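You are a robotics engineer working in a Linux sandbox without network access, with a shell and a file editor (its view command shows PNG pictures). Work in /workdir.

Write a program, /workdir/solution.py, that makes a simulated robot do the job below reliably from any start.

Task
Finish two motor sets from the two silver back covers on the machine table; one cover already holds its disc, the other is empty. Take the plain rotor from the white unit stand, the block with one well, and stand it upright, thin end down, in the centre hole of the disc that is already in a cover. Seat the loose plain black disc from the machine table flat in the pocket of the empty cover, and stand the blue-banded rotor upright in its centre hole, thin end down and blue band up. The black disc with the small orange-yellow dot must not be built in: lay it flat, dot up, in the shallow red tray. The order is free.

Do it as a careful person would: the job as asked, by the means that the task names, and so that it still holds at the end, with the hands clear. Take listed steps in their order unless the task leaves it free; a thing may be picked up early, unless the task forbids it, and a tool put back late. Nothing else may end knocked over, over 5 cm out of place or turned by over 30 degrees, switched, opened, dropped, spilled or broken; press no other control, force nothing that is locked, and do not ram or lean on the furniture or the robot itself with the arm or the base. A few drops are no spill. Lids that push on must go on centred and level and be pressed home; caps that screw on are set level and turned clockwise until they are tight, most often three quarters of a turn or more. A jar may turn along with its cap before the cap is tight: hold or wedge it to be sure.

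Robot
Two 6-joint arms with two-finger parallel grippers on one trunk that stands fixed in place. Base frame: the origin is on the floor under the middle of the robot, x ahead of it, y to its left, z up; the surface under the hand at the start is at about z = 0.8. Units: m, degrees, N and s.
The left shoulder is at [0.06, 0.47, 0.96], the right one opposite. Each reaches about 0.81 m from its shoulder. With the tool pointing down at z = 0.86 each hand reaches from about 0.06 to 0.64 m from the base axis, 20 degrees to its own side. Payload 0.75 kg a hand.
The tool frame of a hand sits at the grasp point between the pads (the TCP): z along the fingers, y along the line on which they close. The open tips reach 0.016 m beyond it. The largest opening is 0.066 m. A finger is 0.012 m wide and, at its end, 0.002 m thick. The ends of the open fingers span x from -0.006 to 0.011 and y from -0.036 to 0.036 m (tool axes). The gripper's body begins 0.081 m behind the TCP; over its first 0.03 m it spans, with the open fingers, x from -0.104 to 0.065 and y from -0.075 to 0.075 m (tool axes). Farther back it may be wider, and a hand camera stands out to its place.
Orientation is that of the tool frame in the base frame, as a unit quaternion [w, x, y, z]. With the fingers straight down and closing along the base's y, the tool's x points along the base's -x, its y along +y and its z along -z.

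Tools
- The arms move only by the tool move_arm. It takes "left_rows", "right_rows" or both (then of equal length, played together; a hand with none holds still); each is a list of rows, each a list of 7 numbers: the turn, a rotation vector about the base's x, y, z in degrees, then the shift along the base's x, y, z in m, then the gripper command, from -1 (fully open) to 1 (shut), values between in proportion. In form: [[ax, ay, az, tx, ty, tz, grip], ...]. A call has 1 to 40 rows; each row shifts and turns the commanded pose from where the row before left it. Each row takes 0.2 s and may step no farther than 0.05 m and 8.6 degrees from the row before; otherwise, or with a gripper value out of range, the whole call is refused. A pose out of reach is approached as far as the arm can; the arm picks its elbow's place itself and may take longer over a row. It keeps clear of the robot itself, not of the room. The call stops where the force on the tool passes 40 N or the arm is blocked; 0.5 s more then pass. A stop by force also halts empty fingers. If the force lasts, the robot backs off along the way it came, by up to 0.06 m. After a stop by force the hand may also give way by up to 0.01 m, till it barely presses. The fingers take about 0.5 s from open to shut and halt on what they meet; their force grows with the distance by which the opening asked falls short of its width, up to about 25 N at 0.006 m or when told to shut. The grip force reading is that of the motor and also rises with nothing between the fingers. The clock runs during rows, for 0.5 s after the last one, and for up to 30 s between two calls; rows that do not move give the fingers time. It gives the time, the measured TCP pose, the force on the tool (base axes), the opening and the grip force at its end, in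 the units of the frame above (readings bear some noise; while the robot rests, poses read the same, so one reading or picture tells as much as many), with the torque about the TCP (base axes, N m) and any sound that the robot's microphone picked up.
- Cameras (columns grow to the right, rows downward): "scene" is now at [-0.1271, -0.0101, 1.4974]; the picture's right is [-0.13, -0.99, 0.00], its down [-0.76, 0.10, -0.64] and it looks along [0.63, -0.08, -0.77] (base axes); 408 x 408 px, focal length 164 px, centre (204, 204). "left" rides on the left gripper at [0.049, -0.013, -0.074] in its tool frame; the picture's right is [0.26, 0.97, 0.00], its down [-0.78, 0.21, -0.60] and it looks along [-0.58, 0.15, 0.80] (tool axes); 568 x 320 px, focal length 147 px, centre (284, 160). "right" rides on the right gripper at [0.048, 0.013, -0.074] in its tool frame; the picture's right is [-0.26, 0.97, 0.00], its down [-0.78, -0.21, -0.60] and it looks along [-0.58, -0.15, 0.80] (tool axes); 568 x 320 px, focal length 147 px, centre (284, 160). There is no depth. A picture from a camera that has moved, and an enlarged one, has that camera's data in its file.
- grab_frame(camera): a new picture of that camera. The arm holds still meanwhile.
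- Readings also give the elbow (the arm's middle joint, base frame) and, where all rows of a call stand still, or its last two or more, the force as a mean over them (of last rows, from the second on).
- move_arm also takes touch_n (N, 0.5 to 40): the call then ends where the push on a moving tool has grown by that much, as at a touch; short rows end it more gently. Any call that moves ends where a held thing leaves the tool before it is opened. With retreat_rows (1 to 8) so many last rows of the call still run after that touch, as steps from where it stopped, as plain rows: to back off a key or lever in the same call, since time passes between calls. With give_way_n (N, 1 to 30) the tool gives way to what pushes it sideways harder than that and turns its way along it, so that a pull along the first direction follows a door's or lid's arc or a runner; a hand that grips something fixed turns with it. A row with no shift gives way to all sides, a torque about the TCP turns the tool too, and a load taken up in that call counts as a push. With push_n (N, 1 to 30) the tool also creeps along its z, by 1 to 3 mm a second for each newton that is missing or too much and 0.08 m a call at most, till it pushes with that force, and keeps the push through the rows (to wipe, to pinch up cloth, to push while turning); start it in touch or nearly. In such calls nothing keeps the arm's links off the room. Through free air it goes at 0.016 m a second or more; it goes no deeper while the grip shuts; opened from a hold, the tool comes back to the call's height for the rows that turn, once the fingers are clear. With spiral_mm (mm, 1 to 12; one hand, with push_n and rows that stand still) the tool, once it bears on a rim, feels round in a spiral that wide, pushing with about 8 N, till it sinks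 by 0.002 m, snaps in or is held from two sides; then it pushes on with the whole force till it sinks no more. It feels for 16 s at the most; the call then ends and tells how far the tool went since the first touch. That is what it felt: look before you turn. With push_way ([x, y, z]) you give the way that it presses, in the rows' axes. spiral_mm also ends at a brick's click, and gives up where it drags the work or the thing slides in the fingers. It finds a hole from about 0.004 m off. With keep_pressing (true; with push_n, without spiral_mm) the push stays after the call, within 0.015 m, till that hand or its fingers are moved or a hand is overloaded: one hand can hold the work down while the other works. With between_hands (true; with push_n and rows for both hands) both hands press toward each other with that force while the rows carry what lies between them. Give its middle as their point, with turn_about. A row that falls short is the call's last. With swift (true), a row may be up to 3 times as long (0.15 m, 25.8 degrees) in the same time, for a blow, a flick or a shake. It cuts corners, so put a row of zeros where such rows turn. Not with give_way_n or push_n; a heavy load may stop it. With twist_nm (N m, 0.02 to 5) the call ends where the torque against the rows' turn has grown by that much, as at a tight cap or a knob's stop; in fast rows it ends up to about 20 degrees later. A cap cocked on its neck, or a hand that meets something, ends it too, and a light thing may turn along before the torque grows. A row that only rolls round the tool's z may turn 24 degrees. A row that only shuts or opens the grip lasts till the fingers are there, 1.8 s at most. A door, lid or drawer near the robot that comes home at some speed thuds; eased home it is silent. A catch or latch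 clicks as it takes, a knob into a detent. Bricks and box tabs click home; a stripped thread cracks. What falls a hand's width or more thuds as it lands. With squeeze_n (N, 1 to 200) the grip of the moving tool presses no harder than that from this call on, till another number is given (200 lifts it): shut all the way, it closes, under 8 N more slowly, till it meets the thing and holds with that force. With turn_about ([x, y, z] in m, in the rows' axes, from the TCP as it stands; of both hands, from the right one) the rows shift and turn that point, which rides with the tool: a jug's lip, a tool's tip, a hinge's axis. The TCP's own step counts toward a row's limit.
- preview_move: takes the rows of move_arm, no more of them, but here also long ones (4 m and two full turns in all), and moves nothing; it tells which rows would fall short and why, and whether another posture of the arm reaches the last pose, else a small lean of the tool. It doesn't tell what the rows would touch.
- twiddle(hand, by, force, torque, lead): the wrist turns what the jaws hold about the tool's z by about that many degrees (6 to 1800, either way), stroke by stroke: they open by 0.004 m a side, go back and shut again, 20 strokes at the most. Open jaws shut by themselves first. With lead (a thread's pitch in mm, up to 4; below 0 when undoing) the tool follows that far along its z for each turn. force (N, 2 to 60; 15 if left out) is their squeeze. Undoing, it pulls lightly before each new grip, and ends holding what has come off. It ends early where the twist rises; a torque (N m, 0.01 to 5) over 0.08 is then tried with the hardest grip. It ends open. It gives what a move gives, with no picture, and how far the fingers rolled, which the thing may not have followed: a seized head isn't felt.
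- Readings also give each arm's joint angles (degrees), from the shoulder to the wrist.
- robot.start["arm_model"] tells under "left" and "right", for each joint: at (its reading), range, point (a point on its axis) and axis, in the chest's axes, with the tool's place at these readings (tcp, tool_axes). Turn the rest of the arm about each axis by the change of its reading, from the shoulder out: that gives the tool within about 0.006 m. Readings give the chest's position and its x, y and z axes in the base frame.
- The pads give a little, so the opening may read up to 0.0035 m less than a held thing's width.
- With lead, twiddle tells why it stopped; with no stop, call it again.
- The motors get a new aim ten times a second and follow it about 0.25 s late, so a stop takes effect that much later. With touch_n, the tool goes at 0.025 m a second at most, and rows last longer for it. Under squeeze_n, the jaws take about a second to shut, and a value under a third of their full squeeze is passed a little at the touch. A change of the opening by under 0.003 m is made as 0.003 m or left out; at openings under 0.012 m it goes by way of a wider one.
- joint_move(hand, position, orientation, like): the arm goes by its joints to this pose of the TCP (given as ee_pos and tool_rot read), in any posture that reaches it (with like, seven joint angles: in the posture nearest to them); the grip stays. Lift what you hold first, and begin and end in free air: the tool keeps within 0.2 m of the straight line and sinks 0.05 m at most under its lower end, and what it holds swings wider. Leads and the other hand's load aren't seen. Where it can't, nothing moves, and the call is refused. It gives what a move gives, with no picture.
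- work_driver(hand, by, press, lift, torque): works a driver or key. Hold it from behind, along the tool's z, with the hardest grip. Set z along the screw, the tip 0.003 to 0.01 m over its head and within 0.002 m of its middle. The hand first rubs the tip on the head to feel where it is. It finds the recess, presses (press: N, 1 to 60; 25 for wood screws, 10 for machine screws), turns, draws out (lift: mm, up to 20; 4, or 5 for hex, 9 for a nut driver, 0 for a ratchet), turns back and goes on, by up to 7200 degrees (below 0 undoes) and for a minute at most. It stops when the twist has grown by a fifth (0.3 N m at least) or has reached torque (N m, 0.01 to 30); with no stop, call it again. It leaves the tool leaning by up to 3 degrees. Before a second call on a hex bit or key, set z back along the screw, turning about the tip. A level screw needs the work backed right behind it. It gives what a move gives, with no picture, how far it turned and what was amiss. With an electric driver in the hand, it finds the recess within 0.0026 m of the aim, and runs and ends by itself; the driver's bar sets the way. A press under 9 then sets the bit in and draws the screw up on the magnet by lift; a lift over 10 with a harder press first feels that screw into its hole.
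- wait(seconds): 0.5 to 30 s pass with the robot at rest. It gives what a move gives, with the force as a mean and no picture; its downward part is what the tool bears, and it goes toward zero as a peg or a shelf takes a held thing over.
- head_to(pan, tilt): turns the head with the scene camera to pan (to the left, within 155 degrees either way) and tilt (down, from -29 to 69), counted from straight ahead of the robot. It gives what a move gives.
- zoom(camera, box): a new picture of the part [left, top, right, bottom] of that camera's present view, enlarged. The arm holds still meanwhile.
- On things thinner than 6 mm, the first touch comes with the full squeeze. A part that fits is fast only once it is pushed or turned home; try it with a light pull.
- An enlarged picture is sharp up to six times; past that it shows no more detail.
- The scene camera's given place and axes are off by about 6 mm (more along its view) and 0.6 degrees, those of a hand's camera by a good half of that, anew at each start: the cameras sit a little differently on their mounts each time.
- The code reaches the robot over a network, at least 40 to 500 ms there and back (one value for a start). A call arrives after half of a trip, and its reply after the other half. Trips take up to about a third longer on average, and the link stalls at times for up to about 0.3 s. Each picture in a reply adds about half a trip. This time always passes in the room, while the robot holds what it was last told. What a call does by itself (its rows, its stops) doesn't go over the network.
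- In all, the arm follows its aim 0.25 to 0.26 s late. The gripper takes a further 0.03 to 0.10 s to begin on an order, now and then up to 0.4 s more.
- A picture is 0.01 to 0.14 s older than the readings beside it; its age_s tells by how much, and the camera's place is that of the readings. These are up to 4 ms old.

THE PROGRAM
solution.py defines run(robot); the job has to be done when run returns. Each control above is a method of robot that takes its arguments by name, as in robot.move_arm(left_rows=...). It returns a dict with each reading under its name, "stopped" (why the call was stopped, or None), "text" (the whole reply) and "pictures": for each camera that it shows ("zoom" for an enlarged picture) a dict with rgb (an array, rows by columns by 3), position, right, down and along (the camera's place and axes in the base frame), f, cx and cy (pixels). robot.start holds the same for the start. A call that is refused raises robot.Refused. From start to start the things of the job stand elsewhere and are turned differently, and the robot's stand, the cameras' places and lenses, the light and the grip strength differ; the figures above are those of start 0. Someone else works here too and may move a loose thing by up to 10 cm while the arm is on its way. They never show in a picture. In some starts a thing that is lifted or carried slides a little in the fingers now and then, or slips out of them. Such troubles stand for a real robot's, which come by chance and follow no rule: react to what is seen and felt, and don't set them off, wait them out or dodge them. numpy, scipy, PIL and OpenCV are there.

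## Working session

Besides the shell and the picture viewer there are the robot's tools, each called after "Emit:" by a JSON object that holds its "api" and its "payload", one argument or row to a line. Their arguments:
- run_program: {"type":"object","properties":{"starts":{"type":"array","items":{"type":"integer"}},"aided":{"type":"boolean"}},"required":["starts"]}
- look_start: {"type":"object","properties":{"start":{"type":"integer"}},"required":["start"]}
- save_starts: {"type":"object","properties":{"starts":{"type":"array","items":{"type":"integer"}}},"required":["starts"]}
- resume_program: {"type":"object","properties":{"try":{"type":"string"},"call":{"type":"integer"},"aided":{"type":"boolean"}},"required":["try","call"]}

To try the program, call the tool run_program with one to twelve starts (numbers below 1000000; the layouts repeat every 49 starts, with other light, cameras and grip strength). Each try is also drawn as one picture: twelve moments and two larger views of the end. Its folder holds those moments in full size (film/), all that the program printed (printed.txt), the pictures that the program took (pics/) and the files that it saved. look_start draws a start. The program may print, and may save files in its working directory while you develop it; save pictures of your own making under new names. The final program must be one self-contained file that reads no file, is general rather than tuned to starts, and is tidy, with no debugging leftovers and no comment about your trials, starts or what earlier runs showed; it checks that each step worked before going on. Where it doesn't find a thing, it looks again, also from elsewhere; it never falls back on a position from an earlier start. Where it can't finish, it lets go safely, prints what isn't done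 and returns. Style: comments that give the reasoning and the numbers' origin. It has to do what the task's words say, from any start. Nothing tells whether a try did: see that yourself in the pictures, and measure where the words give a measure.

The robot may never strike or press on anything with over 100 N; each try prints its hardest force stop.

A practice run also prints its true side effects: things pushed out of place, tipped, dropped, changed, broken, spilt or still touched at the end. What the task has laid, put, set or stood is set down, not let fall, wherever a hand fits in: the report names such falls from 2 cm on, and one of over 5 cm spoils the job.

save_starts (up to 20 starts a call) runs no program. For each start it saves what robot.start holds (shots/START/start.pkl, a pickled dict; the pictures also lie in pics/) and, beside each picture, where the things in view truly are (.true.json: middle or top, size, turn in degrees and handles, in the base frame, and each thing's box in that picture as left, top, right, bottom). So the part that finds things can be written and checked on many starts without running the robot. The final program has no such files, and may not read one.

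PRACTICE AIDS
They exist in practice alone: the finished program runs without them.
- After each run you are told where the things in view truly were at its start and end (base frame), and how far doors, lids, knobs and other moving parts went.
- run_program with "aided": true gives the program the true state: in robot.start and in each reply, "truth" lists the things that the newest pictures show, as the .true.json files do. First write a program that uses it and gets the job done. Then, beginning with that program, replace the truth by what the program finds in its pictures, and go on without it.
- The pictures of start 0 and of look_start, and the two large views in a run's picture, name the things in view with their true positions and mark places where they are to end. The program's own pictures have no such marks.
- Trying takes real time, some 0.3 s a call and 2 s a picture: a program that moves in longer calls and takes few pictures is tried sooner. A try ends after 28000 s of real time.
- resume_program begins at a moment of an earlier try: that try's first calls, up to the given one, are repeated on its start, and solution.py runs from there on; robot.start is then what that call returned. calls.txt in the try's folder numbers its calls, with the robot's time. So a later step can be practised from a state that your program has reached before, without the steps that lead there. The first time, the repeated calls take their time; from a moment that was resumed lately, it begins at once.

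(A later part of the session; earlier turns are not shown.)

```bash
cd /workdir/dev; cat parts/40_belief.py
```

```text
# ---------------------------------------------------------------- what is known, and how well

class Belief:
    """A Kalman filter over named blocks of small corrections."""

    def __init__(self):
        self.mean, self.cov, self.blocks = np.zeros(0), np.zeros((0, 0)), {}

    def reset(self, key, sigma):
        """Make a block zero, with this spread and no tie to the others."""
        if key not in self.blocks:
            self.blocks[key] = np.arange(len(sigma)) + len(self.mean)
            self.mean, self.cov = np.pad(self.mean, (0, len(sigma))), np.pad(self.cov, (0, len(sigma)))
        self.fade(key, 0, sigma)

    def fade(self, key, keep, sigma):
        """Keep this share of a block; the rest becomes unknown again, with spread sigma."""
        index = self.blocks[key]
        self.mean[index] *= keep
        self.cov[index] *= keep
        self.cov[:, index] *= keep
        self.loosen(key, np.sqrt(1 - keep ** 2) * np.asarray(sigma))

    def loosen(self, key, sigma):
        index = self.blocks[key]
        self.cov[index, index] += np.square(sigma)

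    def __getitem__(self, key):
        return self.mean[self.blocks[key]]

    def linearise(self, pose_of, keys):
        """A pose that depends on these blocks, and the Jacobian of its twist."""
        pose, jacobian = pose_of(), np.zeros((6, len(self.mean)))
        for i in np.concatenate([self.blocks[key] for key in keys]):
            self.mean[i] += 1e-5
            jacobian[:, i] = twist_between(pose, pose_of()) / 1e-5
            self.mean[i] -= 1e-5
        return pose, jacobian

    def update(self, pose_of, keys, fit):
        """Take in a fitted outline. Iterated, because the arms' errors reach several degrees."""
        before = self.mean.copy()
        for _ in range(3):
            pose, jacobian = self.linearise(pose_of, keys)
            rows = fit.rows @ jacobian
            news = fit.values - fit.rows @ twist_between(fit.pose, pose) + rows @ (self.mean - before)
            gain = np.linalg.solve(rows @ self.cov @ rows.T + np.eye(len(rows)), rows @ self.cov).T
            self.mean = before + gain @ news
        keep = np.eye(len(self.mean)) - gain @ rows
        self.cov = keep @ self.cov @ keep.T + gain @ gain.T


class Fit:
    """An outline laid on a picture's edges, starting from a pose in the camera's frame.

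    outline_at(pose) gives the rows that show; prior and spread are the expected pose and the
    covariance of its twist. Afterwards rows @ twist = values is what the edges say, in units
    of their own uncertainty, and support is the share of the outline that lies on an edge.
    """

    EDGE_NOISE = 0.8    # px; more than the grain gives, as neighbouring errors go together
    FIRM = 0.5          # a support that chance hardly gives

    def __init__(self, view, outline_at, pose, prior, spread, misfit):
        self.support, self.count, self.pose = 0.0, 0, pose
        weight = np.linalg.inv(spread + 1e-12 * np.eye(6))
        for reach in (5, 3.5, 2.5, 2, 2):
            points, pixels, normals, looks = in_picture(view, outline_at(self.pose), self.pose)
            if len(points) < 12:
                return
            offset, found = view.find_edges(pixels, normals, looks, reach)
            rates = np.einsum("nk,nkj->nj", normals, view.pixel_rates(points, self.pose[:3, 3]))
            away, step = twist_between(prior, self.pose), np.zeros(6)
            for _ in range(4):      # Cauchy weights leave out edges that belong to other things
                trust = found / (1 + ((offset - rates @ step) / (0.3 * reach)) ** 2)
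                weighted = rates.T * trust / self.EDGE_NOISE ** 2
                step = np.linalg.solve(weighted @ rates + weight, weighted @ offset - weight @ away)
            self.pose, offset = nudged(self.pose, step), offset - rates @ step
        on_edge = found & (np.abs(offset) < 1.0 + 0.15 * MM * view.f / self.pose[2, 3])
        self.support, self.count = on_edge.mean(), int(on_edge.sum())
        self.even_support = np.mean(on_edge * evened(normals))
        away = twist_between(prior, self.pose)
        self.surprise = np.sqrt(away @ weight @ away)
        # Errors that all points share: the model's own (more if it may have caught on reflections),
        # its misfit (which reads as distance, or as a lean toward the eye), the picture's centre
        # and the blur's bias (0.25 px each).
        sight, own = self.pose[:3, 3], spreads(0.1, 0.3) if self.support > self.FIRM else spreads(2, 2)
        shared = np.c_[rates * own, misfit * rates[:, :3] @ sight,
                       misfit * rates[:, 3:] @ np.cross(unit(sight), self.pose[:3, 2]),
                       0.25 * normals, np.full(len(normals), 0.25)]
        noise = np.diag(self.EDGE_NOISE ** 2 / np.maximum(trust, 1e-6)) + shared @ shared.T
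        white = np.linalg.solve(np.linalg.cholesky(noise), np.c_[rates, offset])
        basis, self.rows = np.linalg.qr(white[:, :6])
        self.values = basis.T @ white[:, 6]


def evened(normals):
    """Weights by which a long outline's ends count as much as its sides. Straight clutter
    often fits the sides, but not the ends."""
    rarity = np.einsum("ni,ij,nj->n", normals, np.linalg.inv(normals.T @ normals + np.eye(2)), normals)
    return rarity / rarity.mean()


def in_picture(view, rows, pose):
    """Camera points, pixels, pixel normals and looks of those rows that the picture shows."""
    points = apply(pose, rows[:, :3])
    pixels = view.project(points)
    along, outward = (view.project(points + 1e-4 * rows[:, k:k + 3] @ pose[:3, :3].T) - pixels
                      for k in (3, 6))
    normals = unit(along[:, ::-1] * [1, -1] + 1e-12)
    normals *= np.where((normals * outward).sum(1) < 0, -1, 1)[:, None]
    shown = view.shows(pixels) & (points[:, 2] > 0.02)
    return points[shown], pixels[shown], normals[shown], rows[shown, 9].astype(int)


def search(view, outline_at, pose, spread, tries=80):
    """Where the outline lies best, as (score, pose) with the best first.

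    All shifts in the picture that the spread allows are scored; what the spread leaves open
    besides (distance, tilt) is drawn at random, as often as it changes the outline's shape.
    """
    points = in_picture(view, outline_at(pose), pose)[0]
    if len(points) < 12:
        return []
    rates = view.pixel_rates(points, pose[:3, 3])
    mean_rate = rates.mean(0)
    shift_cov = mean_rate @ spread @ mean_rate.T + np.eye(2)
    by_shift = spread @ mean_rate.T @ np.linalg.inv(shift_cov)
    rest = spread - by_shift @ mean_rate @ spread
    values, vectors = np.linalg.eigh(rest)
    root = vectors * np.sqrt(np.maximum(values, 0))
    change = np.sqrt(((rates @ root) ** 2).sum() / len(points))     # px
    blur = 2.0 if view.f / pose[2, 3] > 2000 else 1.2               # finer than 0.5 mm a pixel?
    reach = min(3.5 * np.sqrt(np.linalg.eigvalsh(shift_cov)[1]) + 2, 160)
    draws = np.random.default_rng(0).normal(size=(int(np.clip(4 * change ** 2, 1, tries)), 6))
    draws[0] = 0
    found = []
    for draw in draws:
        guess = nudged(pose, root @ draw)
        _, pixels, normals, looks = in_picture(view, outline_at(guess), guess)
        if len(pixels) < 0.6 * len(points):
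            continue
        scores, shifts = view.score_shifts(pixels, normals, looks, reach, blur, round(blur))
        scores -= 0.004 * ((shifts @ np.linalg.inv(shift_cov)) * shifts).sum(-1)    # prefer the near
        best = np.unravel_index(scores.argmax(), scores.shape)
        found.append((scores[best], nudged(guess, by_shift @ shifts[best])))
    return sorted(found, key=lambda entry: -entry[0])


def best_fit(view, outline_at, pose, spread, misfit=Shape.misfit):
    """The best supported fit among the search's best guesses, or None."""
    fits = [Fit(view, outline_at, guess, pose, spread, misfit)
            for _, guess in search(view, outline_at, pose, spread)[:6]]
    fits = [fit for fit in fits if fit.count >= 12]
    return max(fits, key=lambda fit: fit.support - 0.004 * fit.surprise ** 2, default=None)
```

```bash
cd /workdir/dev; cat parts/60_world.py
```

```text
# ---------------------------------------------------------------- seeing the things

class Thing:
    """A part with its pose: on the table, in a hand (holder), or in a cover or the tray (host).

    It moves with its holder or host. Its correction is in its own axes.
    """

    def __init__(self, belief, name, shape):
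        self.belief, self.name, self.bare_shape = belief, name, shape
        self.family = next(kind for kind in (Disc, Cover, Rotor, Stand, Tray) if issubclass(shape, kind))
        self.base = self.holder = self.host = self.last_pose = None
        self.is_seated = False      # a disc that is known to lie flat in its cover's pocket
        self.is_shy = False         # a hand's camera has found it where the head did not
        self.wrong = []             # places where it was believed to be and could not be had
        self.surprise = 0.0         # how far from the belief it was last seen, in standard deviations

    def put(self, pose, sigma, holder=None, host=None):
        self.holder, self.host, self.is_shy = holder, host, False
        self.base = inverse(self.carrier_pose) @ pose
        self.belief.reset(self.name, sigma)

    @property
    def in_cover(self):
        return self.host is not None and self.host.family is Cover

    @property
    def shape(self):
        return SeatedDisc if is_disc(self) and self.in_cover else self.bare_shape

    @property
    def is_known(self):
        return self.base is not None

    @property
    def local(self):
        return corrected(self.base, self.belief[self.name])

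    @property
    def keys(self):
        carrier = self.holder or self.host
        return [self.name] + (carrier.keys if carrier else [])

    @property
    def carrier_pose(self):
        return self.holder.tool if self.holder else self.host.pose if self.host else np.eye(4)

    @property
    def pose(self):
        return self.carrier_pose @ self.local

    @property
    def place(self):
        return self.pose[:3, 3]

    @property
    def lowest(self):
        return apply(self.pose, self.shape.surface())[:, 2].min()

    def sliding(self, shift_mm, turn_degrees):
        """Spread of a move over the table, in the thing's axes."""
        upward = np.abs(self.pose[2, :3]).round()
        return spreads(shift_mm * (1 - upward), turn_degrees * upward)


def is_disc(thing):
    return thing.family is Disc


def is_lying(thing, pose):
    return not is_disc(thing) and abs(pose[2, 2]) < 0.5


class Eye:
    """A camera; it takes enlarged pictures of given places."""

    def __init__(self, robot, belief, arm, arms):
        self.robot, self.belief, self.arm, self.arms_in_view = robot, belief, arm, [arm] if arm else arms
        self.name = arm.side if arm else "scene"
        self.whole = View(robot.start["pictures"][self.name])
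        self.keys = arm.keys if arm else ["scene"]
        if not arm:
            belief.reset("scene", spreads((6, 6, 10), 0.6))     # as the task states

    @property
    def pose(self):
        if self.arm:
            return self.arm.tool @ self.arm.camera_in_tool
        return corrected(self.whole.read_pose, self.belief["scene"])

    def bounds(self, points):
        """Corners of the part of the whole picture in which these points lie."""
        pixels = np.clip(self.whole.project(apply(inverse(self.pose), points)), 0, self.whole.size)
        return pixels.min(0), pixels.max(0)

    def zoom(self, corner, size):
        picture = self.robot.zoom(camera=self.name, box=np.r_[corner, corner + size].tolist())["pictures"]["zoom"]
        if self.arm:        # it may have crept on since its last reading
            self.arm.note_pose(View(picture).read_pose @ inverse(self.arm.mount))
        return picture

    def masked(self, view):
        """The view with those fingers marked that are nearer than what they hold."""
        view.hidden[:] = 0
        for arm in self.arms_in_view:
            tool = inverse(self.pose) @ arm.tool
            for finger in Gripper.on_both(Gripper.HULL, arm.opening):
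                if np.linalg.norm(apply(tool, finger).mean(0)) < np.linalg.norm(tool[:3, 3]):
                    hull = cv2.convexHull(np.rint(view.project(apply(tool, finger))).astype(np.int32))
                    cv2.fillConvexPoly(view.hidden, hull, 1)
                    cv2.polylines(view.hidden, [hull], True, 1, thickness=9)
        return view

    def close_up(self, points, margin):
        """The points with a margin (px of the whole picture), enlarged six times at the most."""
        low, high = self.bounds(points)
        size = self.whole.size * np.clip(((high - low + 2 * margin) / self.whole.size).max(), 1 / 6, 1)
        return self.masked(View(self.zoom(np.clip((low + high - size) / 2, 0, self.whole.size - size), size)))

    def panorama(self, points):
        """Enlarged tiles joined to one picture; each is scaled to the whole picture's exposure."""
        size = self.whole.size // (4 if self.arm else 6)
        low, high = self.bounds(points)
        counts = np.clip(np.ceil((high - low) / size), 1, self.whole.size // size).astype(int)
        first = np.clip((low + high - counts * size) // 2, 0, self.whole.size - counts * size).astype(int)
        whole = self.robot.grab_frame(camera=self.name)["pictures"][self.name]["rgb"]
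        corners = [first + size * [i, j] for j in range(counts[1]) for i in range(counts[0])]
        tiles = [self.zoom(corner, size) for corner in corners]
        parts = [tile["rgb"] * whole[v:v + size[1], u:u + size[0]].mean() / tile["rgb"].mean()
                 for tile, (u, v) in zip(tiles, corners)]
        rows = [np.hstack(parts[k:k + counts[0]]) for k in range(0, len(parts), counts[0])]
        return self.masked(View({**tiles[0], "rgb": np.vstack(rows).astype(np.float32)}))


class World:
    """The arms, the cameras and the things, and all looking."""

    # The part of the table that is searched: what the hands can reach, in cells of 12 cm.
    CELLS = np.array(list(itertools.product(np.arange(0.27, 0.8, 0.12), np.arange(-0.48, 0.49, 0.12), [0])))

    def __init__(self, robot):
        self.belief = belief = Belief()
        self.arms = [Arm(robot, belief, side) for side in ("right", "left")]
        self.eyes = {arm: Eye(robot, belief, arm, self.arms) for arm in [None] + self.arms}
        self.measured, self.front = set(), self.find_front(self.eyes[None].whole)
        self.things = [Thing(belief, name, shape) for name, shape in (
            ("stand", Stand), ("tray", Tray), ("filled cover", Cover), ("empty cover", EmptyCover),
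            ("built-in disc", Disc), ("plain disc", Disc), ("dotted disc", Disc),
            ("blue-banded rotor", BlueRotor), ("plain rotor", Rotor))]
        (self.stand, self.tray, self.filled_cover, self.empty_cover, self.built_in_disc,
         self.plain_disc, self.dotted_disc, self.blue_rotor, self.plain_rotor) = self.things
        self.built_in_disc.is_seated = True

    @staticmethod
    def find_front(view):
        """The x of the table's near edge: where the head's picture grows brighter all across."""
        xs, ys = np.meshgrid(np.arange(0.17, 0.4, 2 * MM), np.arange(-0.25, 0.25, 0.01), indexing="ij")
        points = apply(inverse(view.read_pose), np.stack([xs, ys, 0 * xs + TABLE_Z], -1))
        brightness = sample(view.rgb, view.project(points)).mean(2)
        steps = np.median(brightness[10:] - brightness[:-10], axis=1)
        return xs[5:-5, 0][steps > 0.8 * steps.max()].mean()

    def known(self, *left_out):
        return [thing for thing in self.things if thing.is_known and thing not in left_out]

    def with_contents(self, thing):
        return [thing] + [part for part in self.things if part.host is thing]

    def lose(self, thing):
        """Its place is no longer known. It may only be hidden, so the arms keep off where it stood."""
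        for part in reversed(self.with_contents(thing)):
            if is_disc(part):       # it may lie over the bearing
                self.empty_cover.bare_shape = Cover
            if part.holder:
                part.holder.held = None
            part.last_pose = None if part.holder or part.is_shy else part.pose
            part.base = part.holder = part.host = None

    def doubt(self, thing):
        """Give up a thing's place, and trust that place less in later searches."""
        thing.wrong.append(thing.place)
        self.lose(thing)

    @staticmethod
    def seat(disc, cover):
        """Note that a disc lies flat in a pocket, somewhere within its play."""
        disc.is_seated, cover.bare_shape = True, Cover
        disc.put(cover.pose @ Cover.seat, spreads((1.5, 1.5, 0.2), (0.1, 0.1, 0)), host=cover)

    def screens(self, thing):
        """The neighbours that may hide part of a thing."""
        return [(inverse(other.pose) @ thing.pose, other.shape.cylinders) for other in self.known(thing)
                if len(other.shape.cylinders) and np.linalg.norm(other.place - thing.place) < 0.25]

    def expect(self, eye, thing):
        """The thing's pose before a camera: as a function of the belief, its blocks, and its spread."""
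        def pose_of():
            return inverse(eye.pose) @ thing.pose
        keys = list(dict.fromkeys(eye.keys + thing.keys))
        jacobian = self.belief.linearise(pose_of, keys)[1]
        return pose_of, keys, jacobian @ self.belief.cov @ jacobian.T

    def match(self, view, eye, thing):
        """The thing's outline fitted near where it is believed to be, or None if it is not there."""
        pose_of, _, spread = self.expect(eye, thing)
        screens = self.screens(thing)
        fit = best_fit(view, lambda pose: thing.shape.edges(pose, screens), pose_of(), spread, thing.shape.misfit)
        # Lying, a bare rotor mirrors the table, so that its flanks may not show at all.
        least = 0.33 if thing is self.plain_rotor and is_lying(thing, thing.pose) else Fit.FIRM
        return fit if fit and fit.support > least and fit.surprise < 5.5 else None

    def measure(self, view, eye, thing):
        fit = self.match(view, eye, thing)
        if fit:
            self.belief.update(*self.expect(eye, thing)[:2], fit)
            thing.surprise = fit.surprise
        return fit

    def sweep(self, view, eye, thing):
        """Poses on the table at which the picture looks like a thing, the likeliest first."""
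        shape, peaks, poses = thing.shape, [], []
        above = view.from_above(eye.pose, self.CELLS.min(0) - 0.18, self.CELLS.max(0) + 0.18, 0.85 * MM)
        for cell, yaw in itertools.product(self.CELLS, shape.yaws):
            pose = inverse(above.read_pose) @ frame(cell, rot(yaw * UP)) @ shape.resting
            _, pixels, normals, looks = in_picture(above, shape.edges(pose)[::2], pose)
            if len(pixels) > 12:
                per_metre = above.f / pose[2, 3]
                scores, shifts = above.score_shifts(pixels, normals, looks, 0.062 * per_metre, 1.2, 2, evened(normals))
                is_peak = (scores > 0.2) & (scores == cv2.dilate(scores, np.ones((21, 21))))
                peaks += [(score, pose, shift / per_metre) for score, shift in zip(scores[is_peak], shifts[is_peak])]
        twins = [inverse(other.pose) for other in self.known(thing) if other.family is thing.family]
        for _, pose, shift in sorted(peaks, key=lambda peak: -peak[0])[:3000]:
            pose = above.read_pose @ shifted(pose, np.r_[shift, 0])
            if (len(poses) < 12 and pose[0, 3] > self.front - 15 * MM
                    and all(np.linalg.norm((pose - other) @ [0, 0, 0.03, 1]) > 0.02 for other in poses)
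                    and all(shape.gap((into @ pose)[None, :3, 3]) > 5 * MM for into in twins)
                    and shape.has_colour(view, inverse(eye.pose) @ pose)):
                poses.append(pose)
        return poses

    def in_view(self, arm, thing, view=None):
        """The outline points of a thing and its contents that a camera should see, in its frame."""
        eye, points = self.eyes[arm], []
        view = view or eye.masked(eye.whole)
        for part in self.with_contents(thing):
            pose = inverse(eye.pose) @ part.pose
            points.append(in_picture(view, part.shape.edges(pose, self.screens(part)), pose)[0])
        return np.vstack(points)

    def look(self, arm, thing):
        """Measure a thing with a hand's camera, or the head's; whether it shows where it should.

        What a hand holds is measured in the same picture, which ties the two together best.
        So is what a cover holds, which shows that the cover is there as well as its outline does.
        """
        eye, points = self.eyes[arm], self.in_view(arm, thing)
        if len(points) < 20:
            return False
        pose_of, _, spread = self.expect(eye, thing)
        rates = eye.whole.pixel_rates(points, pose_of()[:3, 3])
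        margin = 3 + 3 * np.sqrt(np.einsum("nki,ij,nkj->nk", rates, spread, rates).max())
        view = eye.close_up(apply(eye.pose, points), margin)
        shows = any([self.measure(view, eye, part) for part in self.with_contents(thing)])
        for load in self.known(thing):
            if load.holder and len(self.in_view(arm, load, view)) > 0.6 * len(self.in_view(arm, load)):
                self.measure(view, eye, load)
        return shows

    def confirm(self, arm, thing):
        """Look at a thing that may have shifted. False if it is out of the camera's view.

        A wider second look comes before giving it up. So it does if a held thing has moved at all
        clearly: it has then mostly moved much farther than the first fit dared to follow.
        """
        if len(self.in_view(arm, thing)) < 20:
            return False
        shows = False
        for width in (1, 5):
            if thing.holder:    # the pads fix it across the jaws; it can slide and swing between them
                self.belief.loosen(thing.name, width * spreads((1.5, 0.15, 1.5), (0.8, 2.5, 0)))
            else:
                self.belief.loosen(thing.name, width * thing.sliding(1.5, 1.5))
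            shows = self.look(arm, thing) or shows
            if shows and (width > 1 or not thing.holder or thing.surprise < 1.5):
                return True
        if not thing.holder:
            self.doubt(thing)
        elif thing.family is Rotor:
            self.find_in_hand(arm)
        raise Trouble(f"the {self.eyes[arm].name} camera does not show the {thing.name} where it should be")

    def find_in_hand(self, arm):
        """Search with both cameras for a rotor that has slid or swung far in the fingers.

        The opening tells which of its steps they hold. It has swung toward hanging, or its foot
        has dragged. If no camera shows it, the least change is supposed.
        """
        rotor, before, sigma = arm.held, arm.held.pose, spreads((5, 0.5, 5), (1.5, 6, 0))
        hanging = angle_about([0, 1, 0], rotor.local[:3, 2], arm.tool[2, :3])
        swings = np.arange(min(0, hanging) // (15 * DEG) - 1, max(0, hanging) // (15 * DEG) + 3) * 15 * DEG
        guesses = sorted((arm.tool @ frame(Gripper.PAD, rot([0, swing, 0]) @ rotor.local[:3, :3]) @ frame(-height * UP)
                          for swing in swings for height in Rotor.heights_for(arm.opening)),
                         key=lambda guess: np.linalg.norm((guess - before) @ Rotor.foot[:, 3]))
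        points = np.vstack([apply(guess, Rotor.surface()) for guess in guesses])
        views = [(eye.close_up(points, 3), eye) for eye in (self.eyes[None], self.eyes[arm])]

        def support(guess):
            rotor.put(guess, sigma, arm)
            return sum(fit.support - 0.01 * fit.surprise ** 2 for view in views if (fit := self.match(*view, rotor)))

        rotor.put(max(guesses, key=support), sigma, arm)
        arm.held_width = arm.opening
        for view in views:
            self.measure(*view, rotor)

    def look_round(self, arm, count, *left_out):
        """Measure the things nearest to a hand. They are its landmarks and its obstacles."""
        near = sorted((thing for thing in self.known(self.tray, *left_out) if not (thing.holder or thing.host)),
                      key=lambda thing: np.linalg.norm(thing.place - arm.tool[:3, 3]))
        for thing in near:
            if count and self.look(arm, thing):
                count -= 1

    def measure_fingers(self, arm):
        """Find the camera's true place on the hand from where it sees the fingertips, once."""
        def pose_of():
            return inverse(arm.camera_in_tool)
        if arm in self.measured:
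            return
        rows, eye, keys = Gripper.outline(arm.opening), self.eyes[arm], arm.keys[2:]
        view = eye.close_up(apply(arm.tool, rows[:, :3]), 10)
        view.hidden[:] = 0
        pose, jacobian = self.belief.linearise(pose_of, keys)
        for width in (1, 2):
            fit = best_fit(view, lambda _: rows, pose, width ** 2 * jacobian @ self.belief.cov @ jacobian.T)
            if fit and fit.support > 0.8:
                self.belief.update(pose_of, keys, fit)
                self.measured.add(arm)
                return

    def is_free(self, thing, pose, least):
        """Whether a disc or rotor at this pose would be at least so far from the other things."""
        return thing.family not in (Disc, Rotor) or all(
            other.shape.gap(apply(inverse(other.pose) @ pose, thing.shape.surface())).min() > least
            for other in self.known(thing))

    def is_itself(self, view, thing, pose):
        """Tell look-alikes apart by their colour, the dot, the band, and the disc in the cover."""
        if not thing.shape.has_colour(view, pose, self.screens(thing)):
            return False
        if thing in (self.plain_disc, self.dotted_disc):    # the dot is a fiftieth of the face
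            return (view.share("yellow", apply(pose, Disc.spots)) > 0.006) == (thing is self.dotted_disc)
        if thing is self.plain_rotor:
            return not BlueRotor.has_colour(view, pose)
        if thing is self.filled_cover and thing.last_pose is None:
            return view.share("black", apply(pose @ Cover.seat, Disc.spots)) > 0.35
        return True

    def whereabouts(self, view, eye, thing):
        """Groups of guesses for a missing thing: (pose, host, how far it may slide, whether it may slope).

        A thing that has fallen may lie on another, and aslant. That is the last thing to suppose.
        """
        def raised(pose, height):
            """Nearer to the camera, on the same line of sight."""
            sight = (eye.pose - pose)[:3, 3]
            return shifted(pose, sight * height / sight[2])

        covers = [cover for cover in (self.filled_cover, self.empty_cover) if cover.is_known]
        stands = [self.stand] if self.stand.is_known else []
        if thing.family is Rotor:
            yield [(cover.pose @ Rotor.on_foot, cover, 0.7, False) for cover in covers]
            yield [(stand.pose @ Stand.seat, None, 8, False) for stand in stands]
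        swept = [(pose, None) for pose in self.sweep(view, eye, thing)]
        if is_disc(thing) and self.tray.is_known:
            swept = [(raised(pose, Tray.FLOOR), self.tray) if Tray.holds(inverse(self.tray.pose) @ pose)
                     else (pose, None) for pose, _ in swept]
        yield [(pose, host, 8, False) for pose, host in swept if self.is_free(thing, pose, -8 * MM)]
        if thing.family not in (Disc, Rotor):
            return
        yield [(raised(pose, Stand.TOP), None, 8, False) for (pose, _), stand in itertools.product(swept, stands)
               if np.hypot(*(raised(pose, Stand.TOP) - stand.pose)[:2, 3]) < 1.3 * Stand.HALF]
        if is_disc(thing):
            yield [(shifted(cover.pose @ Cover.seat, 5 * MM * UP), cover, 8, True) for cover in covers]
        else:       # with its foot only in the disc, a rotor leans by 17 degrees
            yield [(cover.pose @ frame(Cover.FLOOR * UP, rot(axis * 17 * DEG)) @ Rotor.on_foot, cover, 3, True)
                   for cover in covers for axis in circle(10)]
        yield [(raised(pose, height * MM), host, 8, True) for pose, host in swept for height in (8, 24, 40)]

    def find(self, view, eye, thing):
        """Search a picture for a thing whose place is not known."""
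        def suppose(pose, host, play, slopes):
            thing.put(pose, spreads(0.3, 0.2), host=host)
            self.belief.loosen(thing.name, thing.sliding(play, 0.75 * play))
            if slopes:
                self.belief.loosen(thing.name, spreads(4 if host else 8, (8, 8, 0)))

        def is_mistaken(twin, place):
            """A disc may lie on a seated one, but then not on the same line of sight."""
            if twin.is_seated:
                return np.linalg.norm(np.cross(twin.place - place, unit(place - eye.pose[:3, 3]))) < 8 * MM
            return np.linalg.norm(twin.place - place) < 0.035

        def credit(fit, slopes):
            """The support, less what chance adds to an outline that may slope, and less for each
            time that the place has proved wrong. In a coarse or cut view clutter fits too."""
            pose = eye.pose @ fit.pose
            place = pose[:3, 3]
            rows = thing.shape.edges(fit.pose, self.screens(thing))
            whole = max(len(rows), 0.75 * len(thing.shape.edges(fit.pose)))
            if (fit.pose[2, 3] / view.f > 1.4 * MM or len(in_picture(view, rows, fit.pose)[0]) < 0.8 * whole
                    or not self.is_itself(view, thing, fit.pose)
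                    or is_lying(thing, pose) and not self.is_free(thing, pose, -12 * MM)
                    or any(is_mistaken(other, place) for other in self.known(thing) if other.family is thing.family)):
                return 0.0
            wrong = sum(np.linalg.norm(place - other) < 0.04 for other in thing.wrong)
            return fit.even_support - 0.07 * slopes - 0.04 * wrong

        found, most = [], 0.0
        for group in self.whereabouts(view, eye, thing):
            for guess in group:
                suppose(*guess)
                fit = self.match(view, eye, thing)
                if fit and (worth := credit(fit, guess[3])) > 0.45:
                    away = 0 if thing.last_pose is None else np.linalg.norm((guess[0] - thing.last_pose)[:3, 3])
                    found.append((worth - 0.01 * fit.surprise ** 2 - away, guess, fit))
                    most = max(most, worth)
            thing.base = thing.host = None
            if most > thing.shape.sure:
                break
        if found:
            _, (*guess, slopes), fit = max(found, key=lambda entry: entry[0])
            suppose(*guess, slopes)
            if not thing.in_cover:      # the guess is from this same picture, so it is no knowledge
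                self.belief.loosen(thing.name, thing.sliding(100, 30))
            self.belief.update(*self.expect(eye, thing)[:2], fit)
            if slopes:      # one view does not settle that
                self.belief.loosen(thing.name, spreads(4, (5, 5, 0)))
            thing.is_shy = eye.arm is not None

    def survey(self, arm=None, recheck=True):
        """Search the table from the head or from a hand for what is missing. With recheck, each
        thing is first looked for at its last place, unless its neighbours hide most of it."""
        eye = self.eyes[arm]
        view = eye.panorama(np.vstack([self.CELLS + (x, 0, TABLE_Z) for x in (-0.05, 0.2)]))    # for what stands out
        for thing in self.things if recheck else ():
            if thing.is_known and thing.shape is not SeatedDisc:
                pose = inverse(eye.pose) @ thing.pose
                is_bare = len(thing.shape.edges(pose, self.screens(thing))) > 0.6 * len(thing.shape.edges(pose))
                if not thing.in_cover:
                    self.belief.loosen(thing.name, thing.sliding(2, 2))
                if not self.measure(view, eye, thing) and is_bare and not thing.is_shy:
                    self.lose(thing)
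        cover_of = {self.built_in_disc: self.filled_cover, self.plain_disc: self.empty_cover}
        for thing in self.things:
            if thing.is_known:
                continue
            if not thing.is_seated:
                self.find(view, eye, thing)
            elif cover_of[thing].is_known:      # it stays in its pocket, though a rotor may hide it
                self.seat(thing, cover_of[thing])
                self.measure(view, eye, thing)
```

```bash
cd /workdir/dev; cat parts/80_job.py; cat hooks.py
```

```text
# ---------------------------------------------------------------- the job

class Job:
    """Takes, carries and sets down; every step is checked with a camera before the next."""

    ATTEMPTS, RETRIES, ROUNDS = 8, 5, 70    # grips on one thing, tries with one grip, steps in all
    # Places and headings of the left hand, mirrored for the right, that overlook half the table.
    LOOKOUTS = [((0.46, 0.24, 1.06), -50 * DEG), ((0.42, 0.12, 1.06), 0.0)]

    def __init__(self, robot):
        self.world = world = World(robot)
        self.planner, self.errors = Planner(world), (Trouble, robot.Refused)
        # What goes where, in this order: no rotor stands in the way of the first one, and the
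        # pocket is filled before the dotted disc passes over it and might fall in.
        self.anchors = {world.plain_rotor: world.built_in_disc, world.plain_disc: world.empty_cover,
                        world.dotted_disc: world.tray, world.blue_rotor: world.plain_disc}
        self.attempts, self.retries, self.searches = collections.Counter(), 0, 0
        self.relays = collections.Counter()     # tries left to take up a thing that fell into its berth

    def has_berth(self, thing):
        """Whether the place for a thing is known and, for the blue-banded rotor, built."""
        anchor = self.anchors[thing]
        return self.is_done(anchor) if anchor in self.anchors else anchor.is_known

    def is_done(self, thing):
        anchor = self.anchors[thing]
        if not thing.is_known or thing.holder or not self.has_berth(thing):
            return False
        pose = inverse(anchor.pose) @ thing.pose
        if anchor is self.world.tray:
            return Tray.holds(pose) and tilt_of(pose) < 4 * DEG
        if is_disc(thing):
            return thing.is_seated and thing.host is anchor
        foot = apply(pose, Rotor.FOOT * UP)
        return np.hypot(*foot[:2]) < 4 * MM and foot[2] < -15 * MM and tilt_of(pose) < 6 * DEG

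    def berth_of(self, thing):
        anchor = self.anchors[thing]
        if anchor is self.world.tray:
            places = apply(frame(axes=anchor.pose[:3, :3]), [(x * MM, y * MM, Tray.FLOOR + Disc.THICKNESS)
                                                             for x in (-22, 0, 22) for y in (-22, 0, 22)])
            return Berth(anchor, [frame(place, turn) for place in places for turn in HEADINGS], rise=45 * MM)
        if is_disc(thing):      # the pocket has no room for fingers, so they come to rest on its rim
            place, touching = (Cover.TOP - RIM_BELOW_TIPS + Disc.THICKNESS) * UP, (anchor,)
            return Berth(anchor, [frame(place, turn) for turn in HEADINGS], touching)
        place, touching = -(Cover.seat[2, 3] + Rotor.FOOT) * UP, (anchor, anchor.host)
        return Berth(anchor, [frame(place, turn) for turn in HEADINGS], touching, rise=45 * MM)

    def park(self, arm):
        """Beside the work, where the head sees past the arm."""
        place = 0.33, np.sign(arm.chain.shoulder[1]) * 0.44, 1.04
        if np.linalg.norm(arm.tool[:3, 3] - place) > 0.03:
            self.planner.travel(arm, frame(place, attitude(0, 0)))

    def make_way(self, arm):
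        for other in self.world.arms:
            if other is not arm:
                self.park(other)

    def take(self, thing, arm, grip, stance):
        world, part = self.world, inverse(grip)
        out = way_out(thing, thing.pose, thing.pose @ stance @ grip)

        def short_of_it(share, more=0.0):
            """The pose at which the thing would lie in a hand that is still on its way in."""
            return shifted(thing.pose, share * out + more * unit(out))

        arm.set_jaws(opening_for(thing))
        stands = [short_of_it(1, more) @ stance @ grip for more in (0.05, 0.025, 0)]
        self.planner.travel(arm, next((tool for tool in stands if arm.joints_for(tool) is not None), stands[-1]))
        world.measure_fingers(arm)
        world.confirm(arm, thing)
        world.look_round(arm, 2, thing)
        arm.line(part, short_of_it(1))
        world.confirm(arm, thing)
        arm.settle(part, short_of_it(1), spreads((1.5, 1.5, 3), (1.5, 1.5, 4)))
        out = way_out(thing, thing.pose, arm.tool)
        arm.line(part, short_of_it(0, 2 * MM), step=5 * MM)
        world.confirm(arm, thing)
        arm.settle(part, thing.pose, spreads((1.2, 1.2, 0.8) if is_disc(thing) else 2, (1.5, 1.5, 4)))
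        arm.set_jaws(0)
        # The jaws centre the thing. Its y is laid along them, as it can slide only across that.
        local = inverse(arm.tool) @ thing.pose
        across = unit(np.cross([0, 1, 0], local[:3, 2]))
        local = frame(local[:3, 3] * [1, 0, 1], np.c_[across, np.cross(local[:3, 2], across), local[:3, 2]])
        thing.put(arm.tool @ local, spreads((1, 0.5, 1), (1.5, 2, 0)), arm)
        arm.held, arm.held_width, self.retries = thing, 2 * thing.shape.RADIUS - 1.5 * MM, 0
        self.check_hold(arm)
        self.relays[thing] = 0

    def check_hold(self, arm):
        self.check_width(arm)
        self.world.confirm(arm, arm.held)

    def check_width(self, arm):
        """The pads give by up to 3.5 mm. A rotor that slides down is caught by its thin shaft."""
        thing, reading = arm.held, f"the fingers, which read {arm.opening / MM:.0f} mm"
        if abs(arm.opening - arm.held_width) < 4 * MM:
            return
        if not is_disc(thing) and arm.opening > 8 * MM:
            self.world.find_in_hand(arm)
            raise Trouble(f"the {thing.name} has slid in {reading}")
        if thing is self.world.dotted_disc and thing.place[2] > TABLE_Z + 25 * MM:
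            self.relays[thing] = 2      # even if it has landed in the tray, it is to be laid there
        self.world.lose(thing)
        raise Trouble(f"the {thing.name} is not in {reading}")

    def lift(self, arm):
        """Straight up until the load is clear. Only a rotor in a hole has to keep its own line."""
        thing = arm.held
        if is_lying(thing, thing.pose) and thing.lowest < TABLE_Z + 4 * MM:
            shift = self.planner.way_in(arm, thing, thing.pose, inverse(thing.local))[1]
            if shift.any():
                arm.drag(shift)
                self.check_hold(arm)
        if is_disc(thing) or tilt_of(thing.pose) > 25 * DEG:
            way, tolerance = UP, spreads((3, 3, 0.3), (1, 1, 3))
        else:
            way, tolerance = thing.pose[:3, 2], spreads(0.1, (0.1, 0.1, 3))
        goal = shifted(thing.pose, self.planner.rise_to_clear(thing) * way)
        for _ in range(3):
            if thing.place[2] > goal[2, 3] - 7 * MM:
                return
            arm.line(thing.local, goal, 4 * MM, tolerance)
        raise Trouble(f"the {thing.name} does not come up")

    def bring_over(self, arm, berth):
        """Carry the load to above a berth. Gives its pose there as a function of the height."""
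        grip = inverse(arm.held.local)
        merit, choice = self.planner.best_choice(arm, arm.held, grip, berth)
        if merit == -np.inf:
            raise Trouble(f"the {arm.side} hand cannot set the {arm.held.name} down there")
        self.planner.travel(arm, berth.pose(choice, berth.rise) @ grip)
        return functools.partial(berth.pose, choice)

    def set_down(self, arm, berth):
        world, thing, host = self.world, arm.held, berth.anchor.host or berth.anchor

        def look():
            self.check_hold(arm)
            return world.confirm(arm, host)

        self.lift(arm)
        self.check_hold(arm)
        goal = self.bring_over(arm, berth)
        look()
        world.look_round(arm, 2, host)
        if not is_disc(thing):
            self.insert(arm, berth.anchor, goal, look)
            self.let_go(arm, host.pose @ Rotor.on_foot, spreads(0.5, (0.7, 0.7, 0)), host)
            world.confirm(arm, host)
            if not world.look(arm, thing):
                world.lose(thing)
                raise Trouble(f"the {thing.name} is not seen upright in its cover")
            return
        arm.line(thing.local, goal(10 * MM))
        if host is world.tray:      # its wall may now hide half of the disc
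            self.check_width(arm)
            world.confirm(arm, host)
            self.lower_disc(arm, goal, 4)
            self.let_go(arm, goal(0), spreads((4, 4, 1), (1, 1, 0)), host)
            world.confirm(arm, thing)
        else:
            look()
            self.lower_disc(arm, goal, 0.8)
            self.let_go(arm, host.pose @ Cover.seat, spreads((1.5, 1.5, 0), 0), host)
            self.check_seat(arm, thing)

    def lower_disc(self, arm, goal, play):
        """Centre it to within the play (mm) for where it passes a pocket's rim, and bring it to rest."""
        part = arm.held.local
        arm.settle(part, shifted(goal(2 * MM), 3.5 * MM * arm.arc(part)), spreads((play, play, 2), (1.5, 1.5, 4)), 8)
        for below in (1.5, 4, 8):
            arm.dip(part, goal(-below * MM))
            if arm.held.place[2] < goal(1.2 * MM)[2, 3]:
                break

    def check_seat(self, arm, disc):
        """A disc that has caught on the pocket's rim slopes by 10 degrees and lies 5 mm too high."""
        world, cover = self.world, disc.host
        world.belief.loosen(disc.name, spreads((1.5, 1.5, 3), (6, 6, 0)))
        world.confirm(arm, cover)
        if not world.look(arm, disc):
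            world.lose(disc)
            raise Trouble(f"the {disc.name} does not show in the pocket")
        if disc.local[2, 3] - Cover.seat[2, 3] < 2.5 * MM and tilt_of(disc.local) < 5 * DEG:
            world.seat(disc, cover)
            world.look(arm, cover)

    def push_home(self, disc):
        """Look closely at a disc that lies over the pocket. If it has caught on the rim, the shut
        fingertips push its high edge toward the middle, where it drops in."""
        cover, height = disc.host, Cover.TOP + 4 * MM

        def point_at(*places):
            arm, axes = self.planner.pointer(places, (disc, cover))
            self.make_way(arm)
            self.planner.travel(arm, frame(places[0], axes) @ inverse(Gripper.POINT))
            return arm, Gripper.POINT @ frame(axes=axes.T)

        arm, _ = point_at(cover.place + 75 * MM * UP)
        self.check_seat(arm, disc)
        if not disc.is_seated:
            high = -unit(disc.pose[:3, 2] * [1, 1, 0])
            start = (disc.place - cover.place) * [1, 1, 0] + (Disc.RADIUS + 12 * MM) * high + height * UP
            end = (Cover.POCKET - 3 * MM) * high + height * UP
            arm, tip = point_at(*(cover.place + place for place in (start + 30 * MM * UP, start, end)))
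            self.world.confirm(arm, cover)
            arm.set_jaws(0)
            arm.line(tip, frame(cover.place + start))
            arm.settle(tip, frame(cover.place + start), spreads((3, 3, 1), 5))
            arm.line(tip, frame(cover.place + end), step=2 * MM, free=False)
            arm.line(tip, frame(cover.place + 75 * MM * UP))
            arm.set_jaws(opening_for(disc))
            disc.put(cover.pose @ Cover.seat, spreads((1.5, 1.5, 0), 0), host=cover)
            self.check_seat(arm, disc)

    def insert(self, arm, disc, goal, look):
        """Put the rotor's foot through the disc and on into the bearing in the pocket's floor."""
        world, rotor, cover, depth = self.world, arm.held, disc.host, Cover.seat[2, 3]

        def foot_to(height, back=0.0):
            """The foot, and its goal at a height over the disc's face, or farther back on its arc."""
            foot = rotor.local @ Rotor.foot
            return foot, shifted(goal(depth + height) @ Rotor.foot, aside * [1, 1, 0] + back * arm.arc(foot))

        def height():
            return -arm.miss(arm.joints, *foot_to(0))[0][2]

        def look_twice():
            if not any([look(), world.look(None, cover)]):
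                raise Trouble("no camera shows the hole")

        def enters(level, back):
            """Line up for a hole's mouth and dip into it; whether the foot gets past."""
            arm.settle(*foot_to(level - 0.5 * MM, back), spreads((0.6, 0.6, 1.5), (1.5, 1.5, 5)))
            for below in (4.5, 6, 9):
                arm.dip(*foot_to(level - below * MM))
                if height() < level - 2.5 * MM:
                    return True
            return False

        # The hand's camera is unsure along its line of sight, which the head sees from the side.
        # If the foot still lands on the hub, the hole is felt for all round; the foot's chamfer
        # finds it from 1.5 mm off.
        for aside in np.vstack([0 * UP, 0 * UP, 2.3 * MM * circle(6)[[0, 3, 1, 4, 2, 5]]]):
            arm.line(*foot_to(6 * MM))
            look_twice()
            if enters(0, 3.5 * MM):
                break
        else:
            raise Trouble("the rotor does not go into the disc")
        # The disc has 2 mm of play and now goes along with the foot, but the bearing is in the
        # cover's middle. After a miss, the disc shows where the foot really is.
        aside = aside + cover.place - disc.place
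        for around in np.vstack([0 * UP, 1.3 * MM * circle(4), 0 * UP]):
            if enters(-Disc.THICKNESS, 4.5 * MM):
                break
            arm.line(*foot_to(-5 * MM))
            world.belief.loosen(disc.name, disc.sliding(1.5, 0))
            look_twice()
            aside = (rotor.pose @ Rotor.foot)[:3, 3] + cover.place - 2 * disc.place + around
        else:
            raise Trouble("the rotor does not go into the bearing")
        for _ in range(3):
            arm.line(*foot_to(-depth - 3 * MM), step=3 * MM, free=False)
            if height() > -depth + 4 * MM:      # it may be home all the same, having slid in the fingers
                look_twice()
            if height() < -depth + 4 * MM:
                return
        raise Trouble("the rotor does not go home")

    def let_go(self, arm, pose, sigma, host=None):
        """Open and draw back; the thing should then be at this pose, give or take sigma."""
        thing, arm.held = arm.held, None
        thing.put(pose, sigma, host=host)
        arm.set_jaws(opening_for(thing))
        arm.shift(way_out(thing, pose, arm.tool) + (30 * MM * UP if is_disc(thing) else 0), step=5 * MM)

    def put_aside(self, arm, berth=None):
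        """Lay what a hand holds on a free place of the table. This has to work even unseen."""
        thing = arm.held
        berth = berth or Berth(None, [pose for spare in self.planner.spare_berths(thing) for pose in spare.poses])
        self.lift(arm)
        goal = self.bring_over(arm, berth)
        self.check_width(arm)
        self.world.look_round(arm, 2)
        arm.line(thing.local, goal(10 * MM))
        arm.line(thing.local, goal(-4 * MM), step=3 * MM, free=False)
        self.let_go(arm, goal(0), spreads(0.5, 0.3))
        self.world.belief.loosen(thing.name, thing.sliding(5, 5))

    def put_down_here(self, arm):
        """The last resort with a load: lower it where it is, until it meets something."""
        thing = arm.held
        with contextlib.suppress(*self.errors):
            arm.shift((TABLE_Z - thing.lowest) * UP, step=3 * MM, free=False)
        with contextlib.suppress(*self.errors):
            self.let_go(arm, thing.pose, spreads(5, 5))
        self.world.lose(thing)

    def withdraw(self, arm):
        """Open an empty hand and draw it off whatever it is near: along its fingers, or else up."""
        if arm.grip > 0.9:
            arm.set_jaws(min(arm.opening + 14 * MM, 66 * MM))
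        for way in -arm.tool[:3, 2], UP:
            if self.planner.free_room(arm, arm.joints) < 10 * MM:
                with contextlib.suppress(Trouble):
                    arm.shift(52 * MM * way, step=5 * MM)

    def take_stock(self):
        """Clear the head's view and look at everything."""
        for arm in self.world.arms:
            self.withdraw(arm)
            self.park(arm)
            self.world.measure_fingers(arm)
        self.world.survey()

    def search_by_hand(self):
        """Look for what the head does not find from above either half of the table."""
        self.searches += 1
        for arm in self.world.arms:
            if len(self.world.known()) < len(self.world.things):
                side = np.sign(arm.chain.shoulder[1])
                place, heading = self.LOOKOUTS[self.searches % len(self.LOOKOUTS)]
                self.planner.travel(arm, frame(np.multiply(place, (1, side, 1)), attitude(side * heading, 30 * DEG)))
                self.world.look_round(arm, 3)
                self.world.survey(arm, recheck=False)
                self.park(arm)

    def go_on_with(self, arm):
        """After trouble with a thing in the hand: find its berth again, or else lay it aside."""
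        thing = arm.held
        self.check_width(arm)
        self.retries += 1
        if self.retries > self.RETRIES + 2:
            return self.put_down_here(arm)
        self.lift(arm)
        for eye in arm, None:
            if not self.has_berth(thing):
                self.world.survey(eye, recheck=False)
        if self.has_berth(thing) and self.retries < self.RETRIES:
            self.set_down(arm, self.berth_of(thing))
        else:
            self.put_aside(arm)

    def move(self, thing):
        """Bring a thing to its berth, or to where the other hand reaches it."""
        self.attempts[thing] += 1
        self.relays[thing] -= 1
        if thing.in_cover and thing.host is self.anchors[thing] and np.hypot(*thing.local[:2, 3]) < Cover.POCKET:
            return self.push_home(thing)
        berth = self.berth_of(thing)
        plan = self.planner.plan(thing, berth)
        if not plan:
            self.world.doubt(thing)
            raise Trouble(f"no hand can bring the {thing.name} to its place")
        (arm, grip, stance), spare = plan
        self.make_way(arm)
        self.take(thing, arm, grip, stance)
        if spare:
            self.put_aside(arm, spare)
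        else:
            self.set_down(arm, berth)

    def run(self):
        """Work until a look from the head shows all done, or nothing is left to try."""
        world, in_doubt = self.world, True
        for _ in range(self.ROUNDS):
            try:
                laden = next((arm for arm in world.arms if arm.held), None)
                if laden:
                    self.go_on_with(laden)
                    continue
                if in_doubt:
                    self.take_stock()
                ready = [thing for thing in self.anchors if thing.is_known and self.has_berth(thing)
                         and (self.relays[thing] > 0 or not self.is_done(thing)) and self.attempts[thing] < self.ATTEMPTS]
                if len(world.known()) < len(world.things) and self.searches < (1 if ready else 4):
                    self.search_by_hand()
                elif ready:
                    self.move(min(ready, key=lambda thing: self.attempts[thing] // 3))
                elif in_doubt:
                    break
                in_doubt = not ready
            except self.errors as trouble:
                print(trouble)
                in_doubt = True

    def wind_up(self):
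        """Leave nothing in the hands and say what is missing."""
        for arm in self.world.arms:
            if arm.held:
                with contextlib.suppress(*self.errors):
                    self.put_aside(arm)
            if arm.held:
                self.put_down_here(arm)
        for thing, anchor in self.anchors.items():
            if not self.is_done(thing):
                print(f"Not done: the {thing.name} is not seen in place in the {anchor.name}.")


def run(robot):
    job = Job(robot)
    try:
        job.run()
    finally:
        job.wind_up()


# ================================================================ development only
import pickle, time, traceback, os
np.set_printoptions(suppress=True, linewidth=220, precision=1)
_LOG = None; _STATE = dict(truth=[], clock=0, n=0, calls=0); _U = np.repeat([MM, DEG], 3)
def _log(*a): print('%6.1f c%-3d' % (_STATE['clock'], _STATE['calls']), *a, file=_LOG, flush=True)
_NAMES = {'stand': 'white unit stand', 'tray': 'red reject tray', 'filled cover': 'back cover', 'empty cover': 'back cover', 'built-in disc': 'inertia disc',
          'plain disc': 'inertia disc', 'dotted disc': 'test disc', 'plain rotor': 'rotor', 'blue-banded rotor': 'blue banded rotor'}
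_OFF = {'stand': .034, 'tray': .015, 'filled cover': .012, 'empty cover': .012, 'built-in disc': -.0045, 'plain disc': -.0045, 'dotted disc': -.0032, 'plain rotor': .013, 'blue-banded rotor': .013}
def _err(thing):
    c = apply(thing.pose, _OFF[thing.name] * UP)
    T = [x for x in _STATE['truth'] if x['name'] == _NAMES[thing.name] and 'centre' in x]
    if not T: return 'at %s tilt %.1f' % (c * 1e3, tilt_of(thing.pose) / DEG)
    k = min(T, key=lambda x: np.linalg.norm(x['centre'] - c))
    return 'err %s tilt %.1f/%s true %s' % ((c - k['centre']) * 1e3, tilt_of(thing.pose) / DEG, k.get('tilt'), k['centre'])
class _Robot:
    def __init__(s, r): s.r = r; s.start = r.start; s.Refused = r.Refused
    def __getattr__(s, name):
        def call(**kw):
            r = getattr(s.r, name)(**kw); _STATE['calls'] += 1
            if 'truth' in r and r.get('pictures'):
                new = [x for x in r['truth'] if 'centre' in x]
                twin = lambda x, y: x['name'] == y['name'] and (x['name'] not in ('back cover', 'inertia disc') or np.linalg.norm(np.subtract(x['centre'], y['centre'])) < 0.06)
                _STATE['truth'] = [x for x in _STATE['truth'] if not any(twin(x, y) for y in new)] + new
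            _STATE['clock'] = r.get('clock', _STATE['clock']); _STATE['last'] = r
            return r
        return call
_best_fit = best_fit
def best_fit(view, outline_at, pose, spread, *a):
    f = _best_fit(view, outline_at, pose, spread, *a); _STATE['fit'] = (f, outline_at, pose, spread); return f
_measure = World.measure
def _m(self, view, eye, thing):
    t = time.process_time(); r = _measure(self, view, eye, thing); f, outline_at, pose, spread = _STATE['fit']; _STATE['n'] += 1
    _log('  v%03d' % _STATE['n'], eye.name, thing.name, 'HELD' if thing.holder else '', 'ok' if r else 'FAIL', 'f%d' % view.f,
         f and 'sup %.2f n %d sur %.1f' % (f.support, f.count, f.surprise), _err(thing), '%.1fs' % (time.process_time() - t))
    if eye.arm or thing.holder:
        im = np.clip(view.rgb, 0, 255).astype(np.uint8).copy()
        for P, c in ((pose, (0, 255, 0)), (f and f.pose, (255, 0, 0))):
            if P is not None:
                for p in in_picture(view, outline_at(P), P)[1]: im[int(round(p[1])), int(round(p[0]))] = c
        cv2.imwrite('v%03d.png' % _STATE['n'], im[:, :, ::-1])
    if eye.arm or thing.holder or _STATE.get('saved') is not view or not r:
        _STATE['saved'] = view
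        pickle.dump(dict(rgb=cv2.imencode('.png', np.clip(view.rgb, 0, 255).astype(np.uint8))[1], f=view.f, centre=view.centre, hidden=np.packbits(view.hidden), pose=pose, spread=spread, shape=thing.shape.__name__, name=thing.name, held=bool(thing.holder),
                     screens=self.screens(thing), fit=f and f.pose, ok=bool(r), eye=eye.name, read_pose=view.read_pose, truth=_STATE['truth'], joints=eye.arm and eye.arm.joints), open('v%03d.pkl' % _STATE['n'], 'wb'))
    return r
World.measure = _m
def _wrap(cls, name, after=None, before=None):
    old = getattr(cls, name)
    def new(self, *a, **k):
        if before: _log(before(self, *a, **k))
        r = old(self, *a, **k)
        if after: _log(after(self, r, *a, **k))
        return r
    setattr(cls, name, new)
_wrap(World, 'find', lambda s, r, v, e, t: 'find %s %s' % (t.name, 'MISSING' if t.base is None else '%s %s' % (t.shape.__name__, _err(t))))
_wrap(World, 'measure_fingers', lambda s, r, a: 'fingers %s %s %s' % (a.side, a in s.measured, s.belief[a.keys[2]] / _U))
def _F(s): return np.array(_STATE['last'][s.side + '_ft_force']).round().astype(int)
_wrap(Arm, 'line', lambda s, r, p, g, *a, **k: ' line miss %s F %s over %.1f' % (-s.miss(s.joints, p, g)[0][:5] / _U[:5], _F(s), s.overload(s.joints)))
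_wrap(Arm, 'edge_toward', lambda s, r, p, g, *a, **k: ' edge miss %s F %s' % (-s.miss(s.joints, p, g)[0][:5] / _U[:5], _F(s)))
_wrap(Arm, 'dip', lambda s, r, p, g: ' dip miss %s F %s' % (-s.miss(s.joints, p, g)[0][:5] / _U[:5], _F(s)))
_wrap(Planner, 'relieve', lambda s, r, a: ' relieved q %s over %.1f limit %.1f' % (a.joints / DEG, a.overload(a.joints), a.limit))
_follow = Arm.follow; _MOVES = []
def _f(self, path, free=True):
    before = self.joints.copy(); full = np.vstack([before, path]); way = np.tanh((full[-1] - full[-2]) / (0.01 * DEG)); aim = self.chain.solve(shifted(self.chain.pose(self.aim(full[-1], way)), self.bias[:3]) @ frame(axes=rot(self.bias[3:])))
    _follow(self, path, free)
    _MOVES.append(dict(side=self.side, mass=self.held.shape.MASS if self.held else 0, path=full, way=way, aim=aim, after=self.joints.copy(), F=_STATE['last'][self.side + '_ft_force'], learn=free, call=_STATE['calls']))
    pickle.dump(_MOVES, open('moves.pkl', 'wb'))
Arm.follow = _f
_wrap(Arm, 'set_jaws', lambda s, r, o: ' jaws %.0f -> %.1f' % (o / MM, s.opening / MM))
_wrap(Planner, 'travel', lambda s, r, a, g: ' travel %s to %s miss %s q %s zero %s' % (a.side, g[:3, 3] * 1e3, twist_between(g, a.tool) / _U, a.joints / DEG, a.belief[a.keys[0]] / DEG))
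_wrap(Job, 'take', lambda s, r, t, a, g, st: 'taken; grip error %s' % (twist_between(g, inverse(t.local)) / _U), lambda s, t, a, g, st: 'TAKE %s %s lean %.0f' % (t.name, a.side, np.arccos(-g[2, 2]) / DEG))
_wrap(Job, 'set_down', None, lambda s, a, b: 'SET %s' % a.held.name)
_wrap(Job, 'check_seat', lambda s, r, a, d: 'seat %s %s' % (d.is_seated, d.local[:3, 3] / MM))
_wrap(Job, 'push_home', None, lambda s, d: 'PUSH')
_wrap(Job, 'put_aside', None, lambda s, a, b=None: 'ASIDE %s %s' % (a.held.name, b and b.poses[0][:3, 2:].T))
_wrap(Job, 'put_down_here', None, lambda s, a: 'HERE')
_wrap(Arm, 'drag', None, lambda s, d: 'DRAG %s' % (d / MM))
_wrap(Job, 'take_stock', lambda s, r: 'STOCK done %s' % [int(s.is_done(t)) for t in s.anchors])
_wrap(Job, 'search_by_hand', None, lambda s: 'SEARCH')
_print = print
def print(*a, **k):
    _print(*a, **k)
    if 'file' not in k: _log('PRINT', *a)
_run = run
def run(robot):
    global _LOG
    _LOG = open('log.txt', 'w'); t = time.time(); pickle.dump(robot.start, open('start.pkl', 'wb'))
    try: _run(_Robot(robot))
    except Exception: _log(traceback.format_exc()); _print('CRASH', traceback.format_exc().splitlines()[-1])
    _log('END real %.0f cpu %.0f' % (time.time() - t, time.process_time()))
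_wrap(World, 'find_in_hand', lambda s, r, a: 'INHAND %s local %s %s' % (a.held.name, a.held.local[:3, 3] / MM, _err(a.held)))
```

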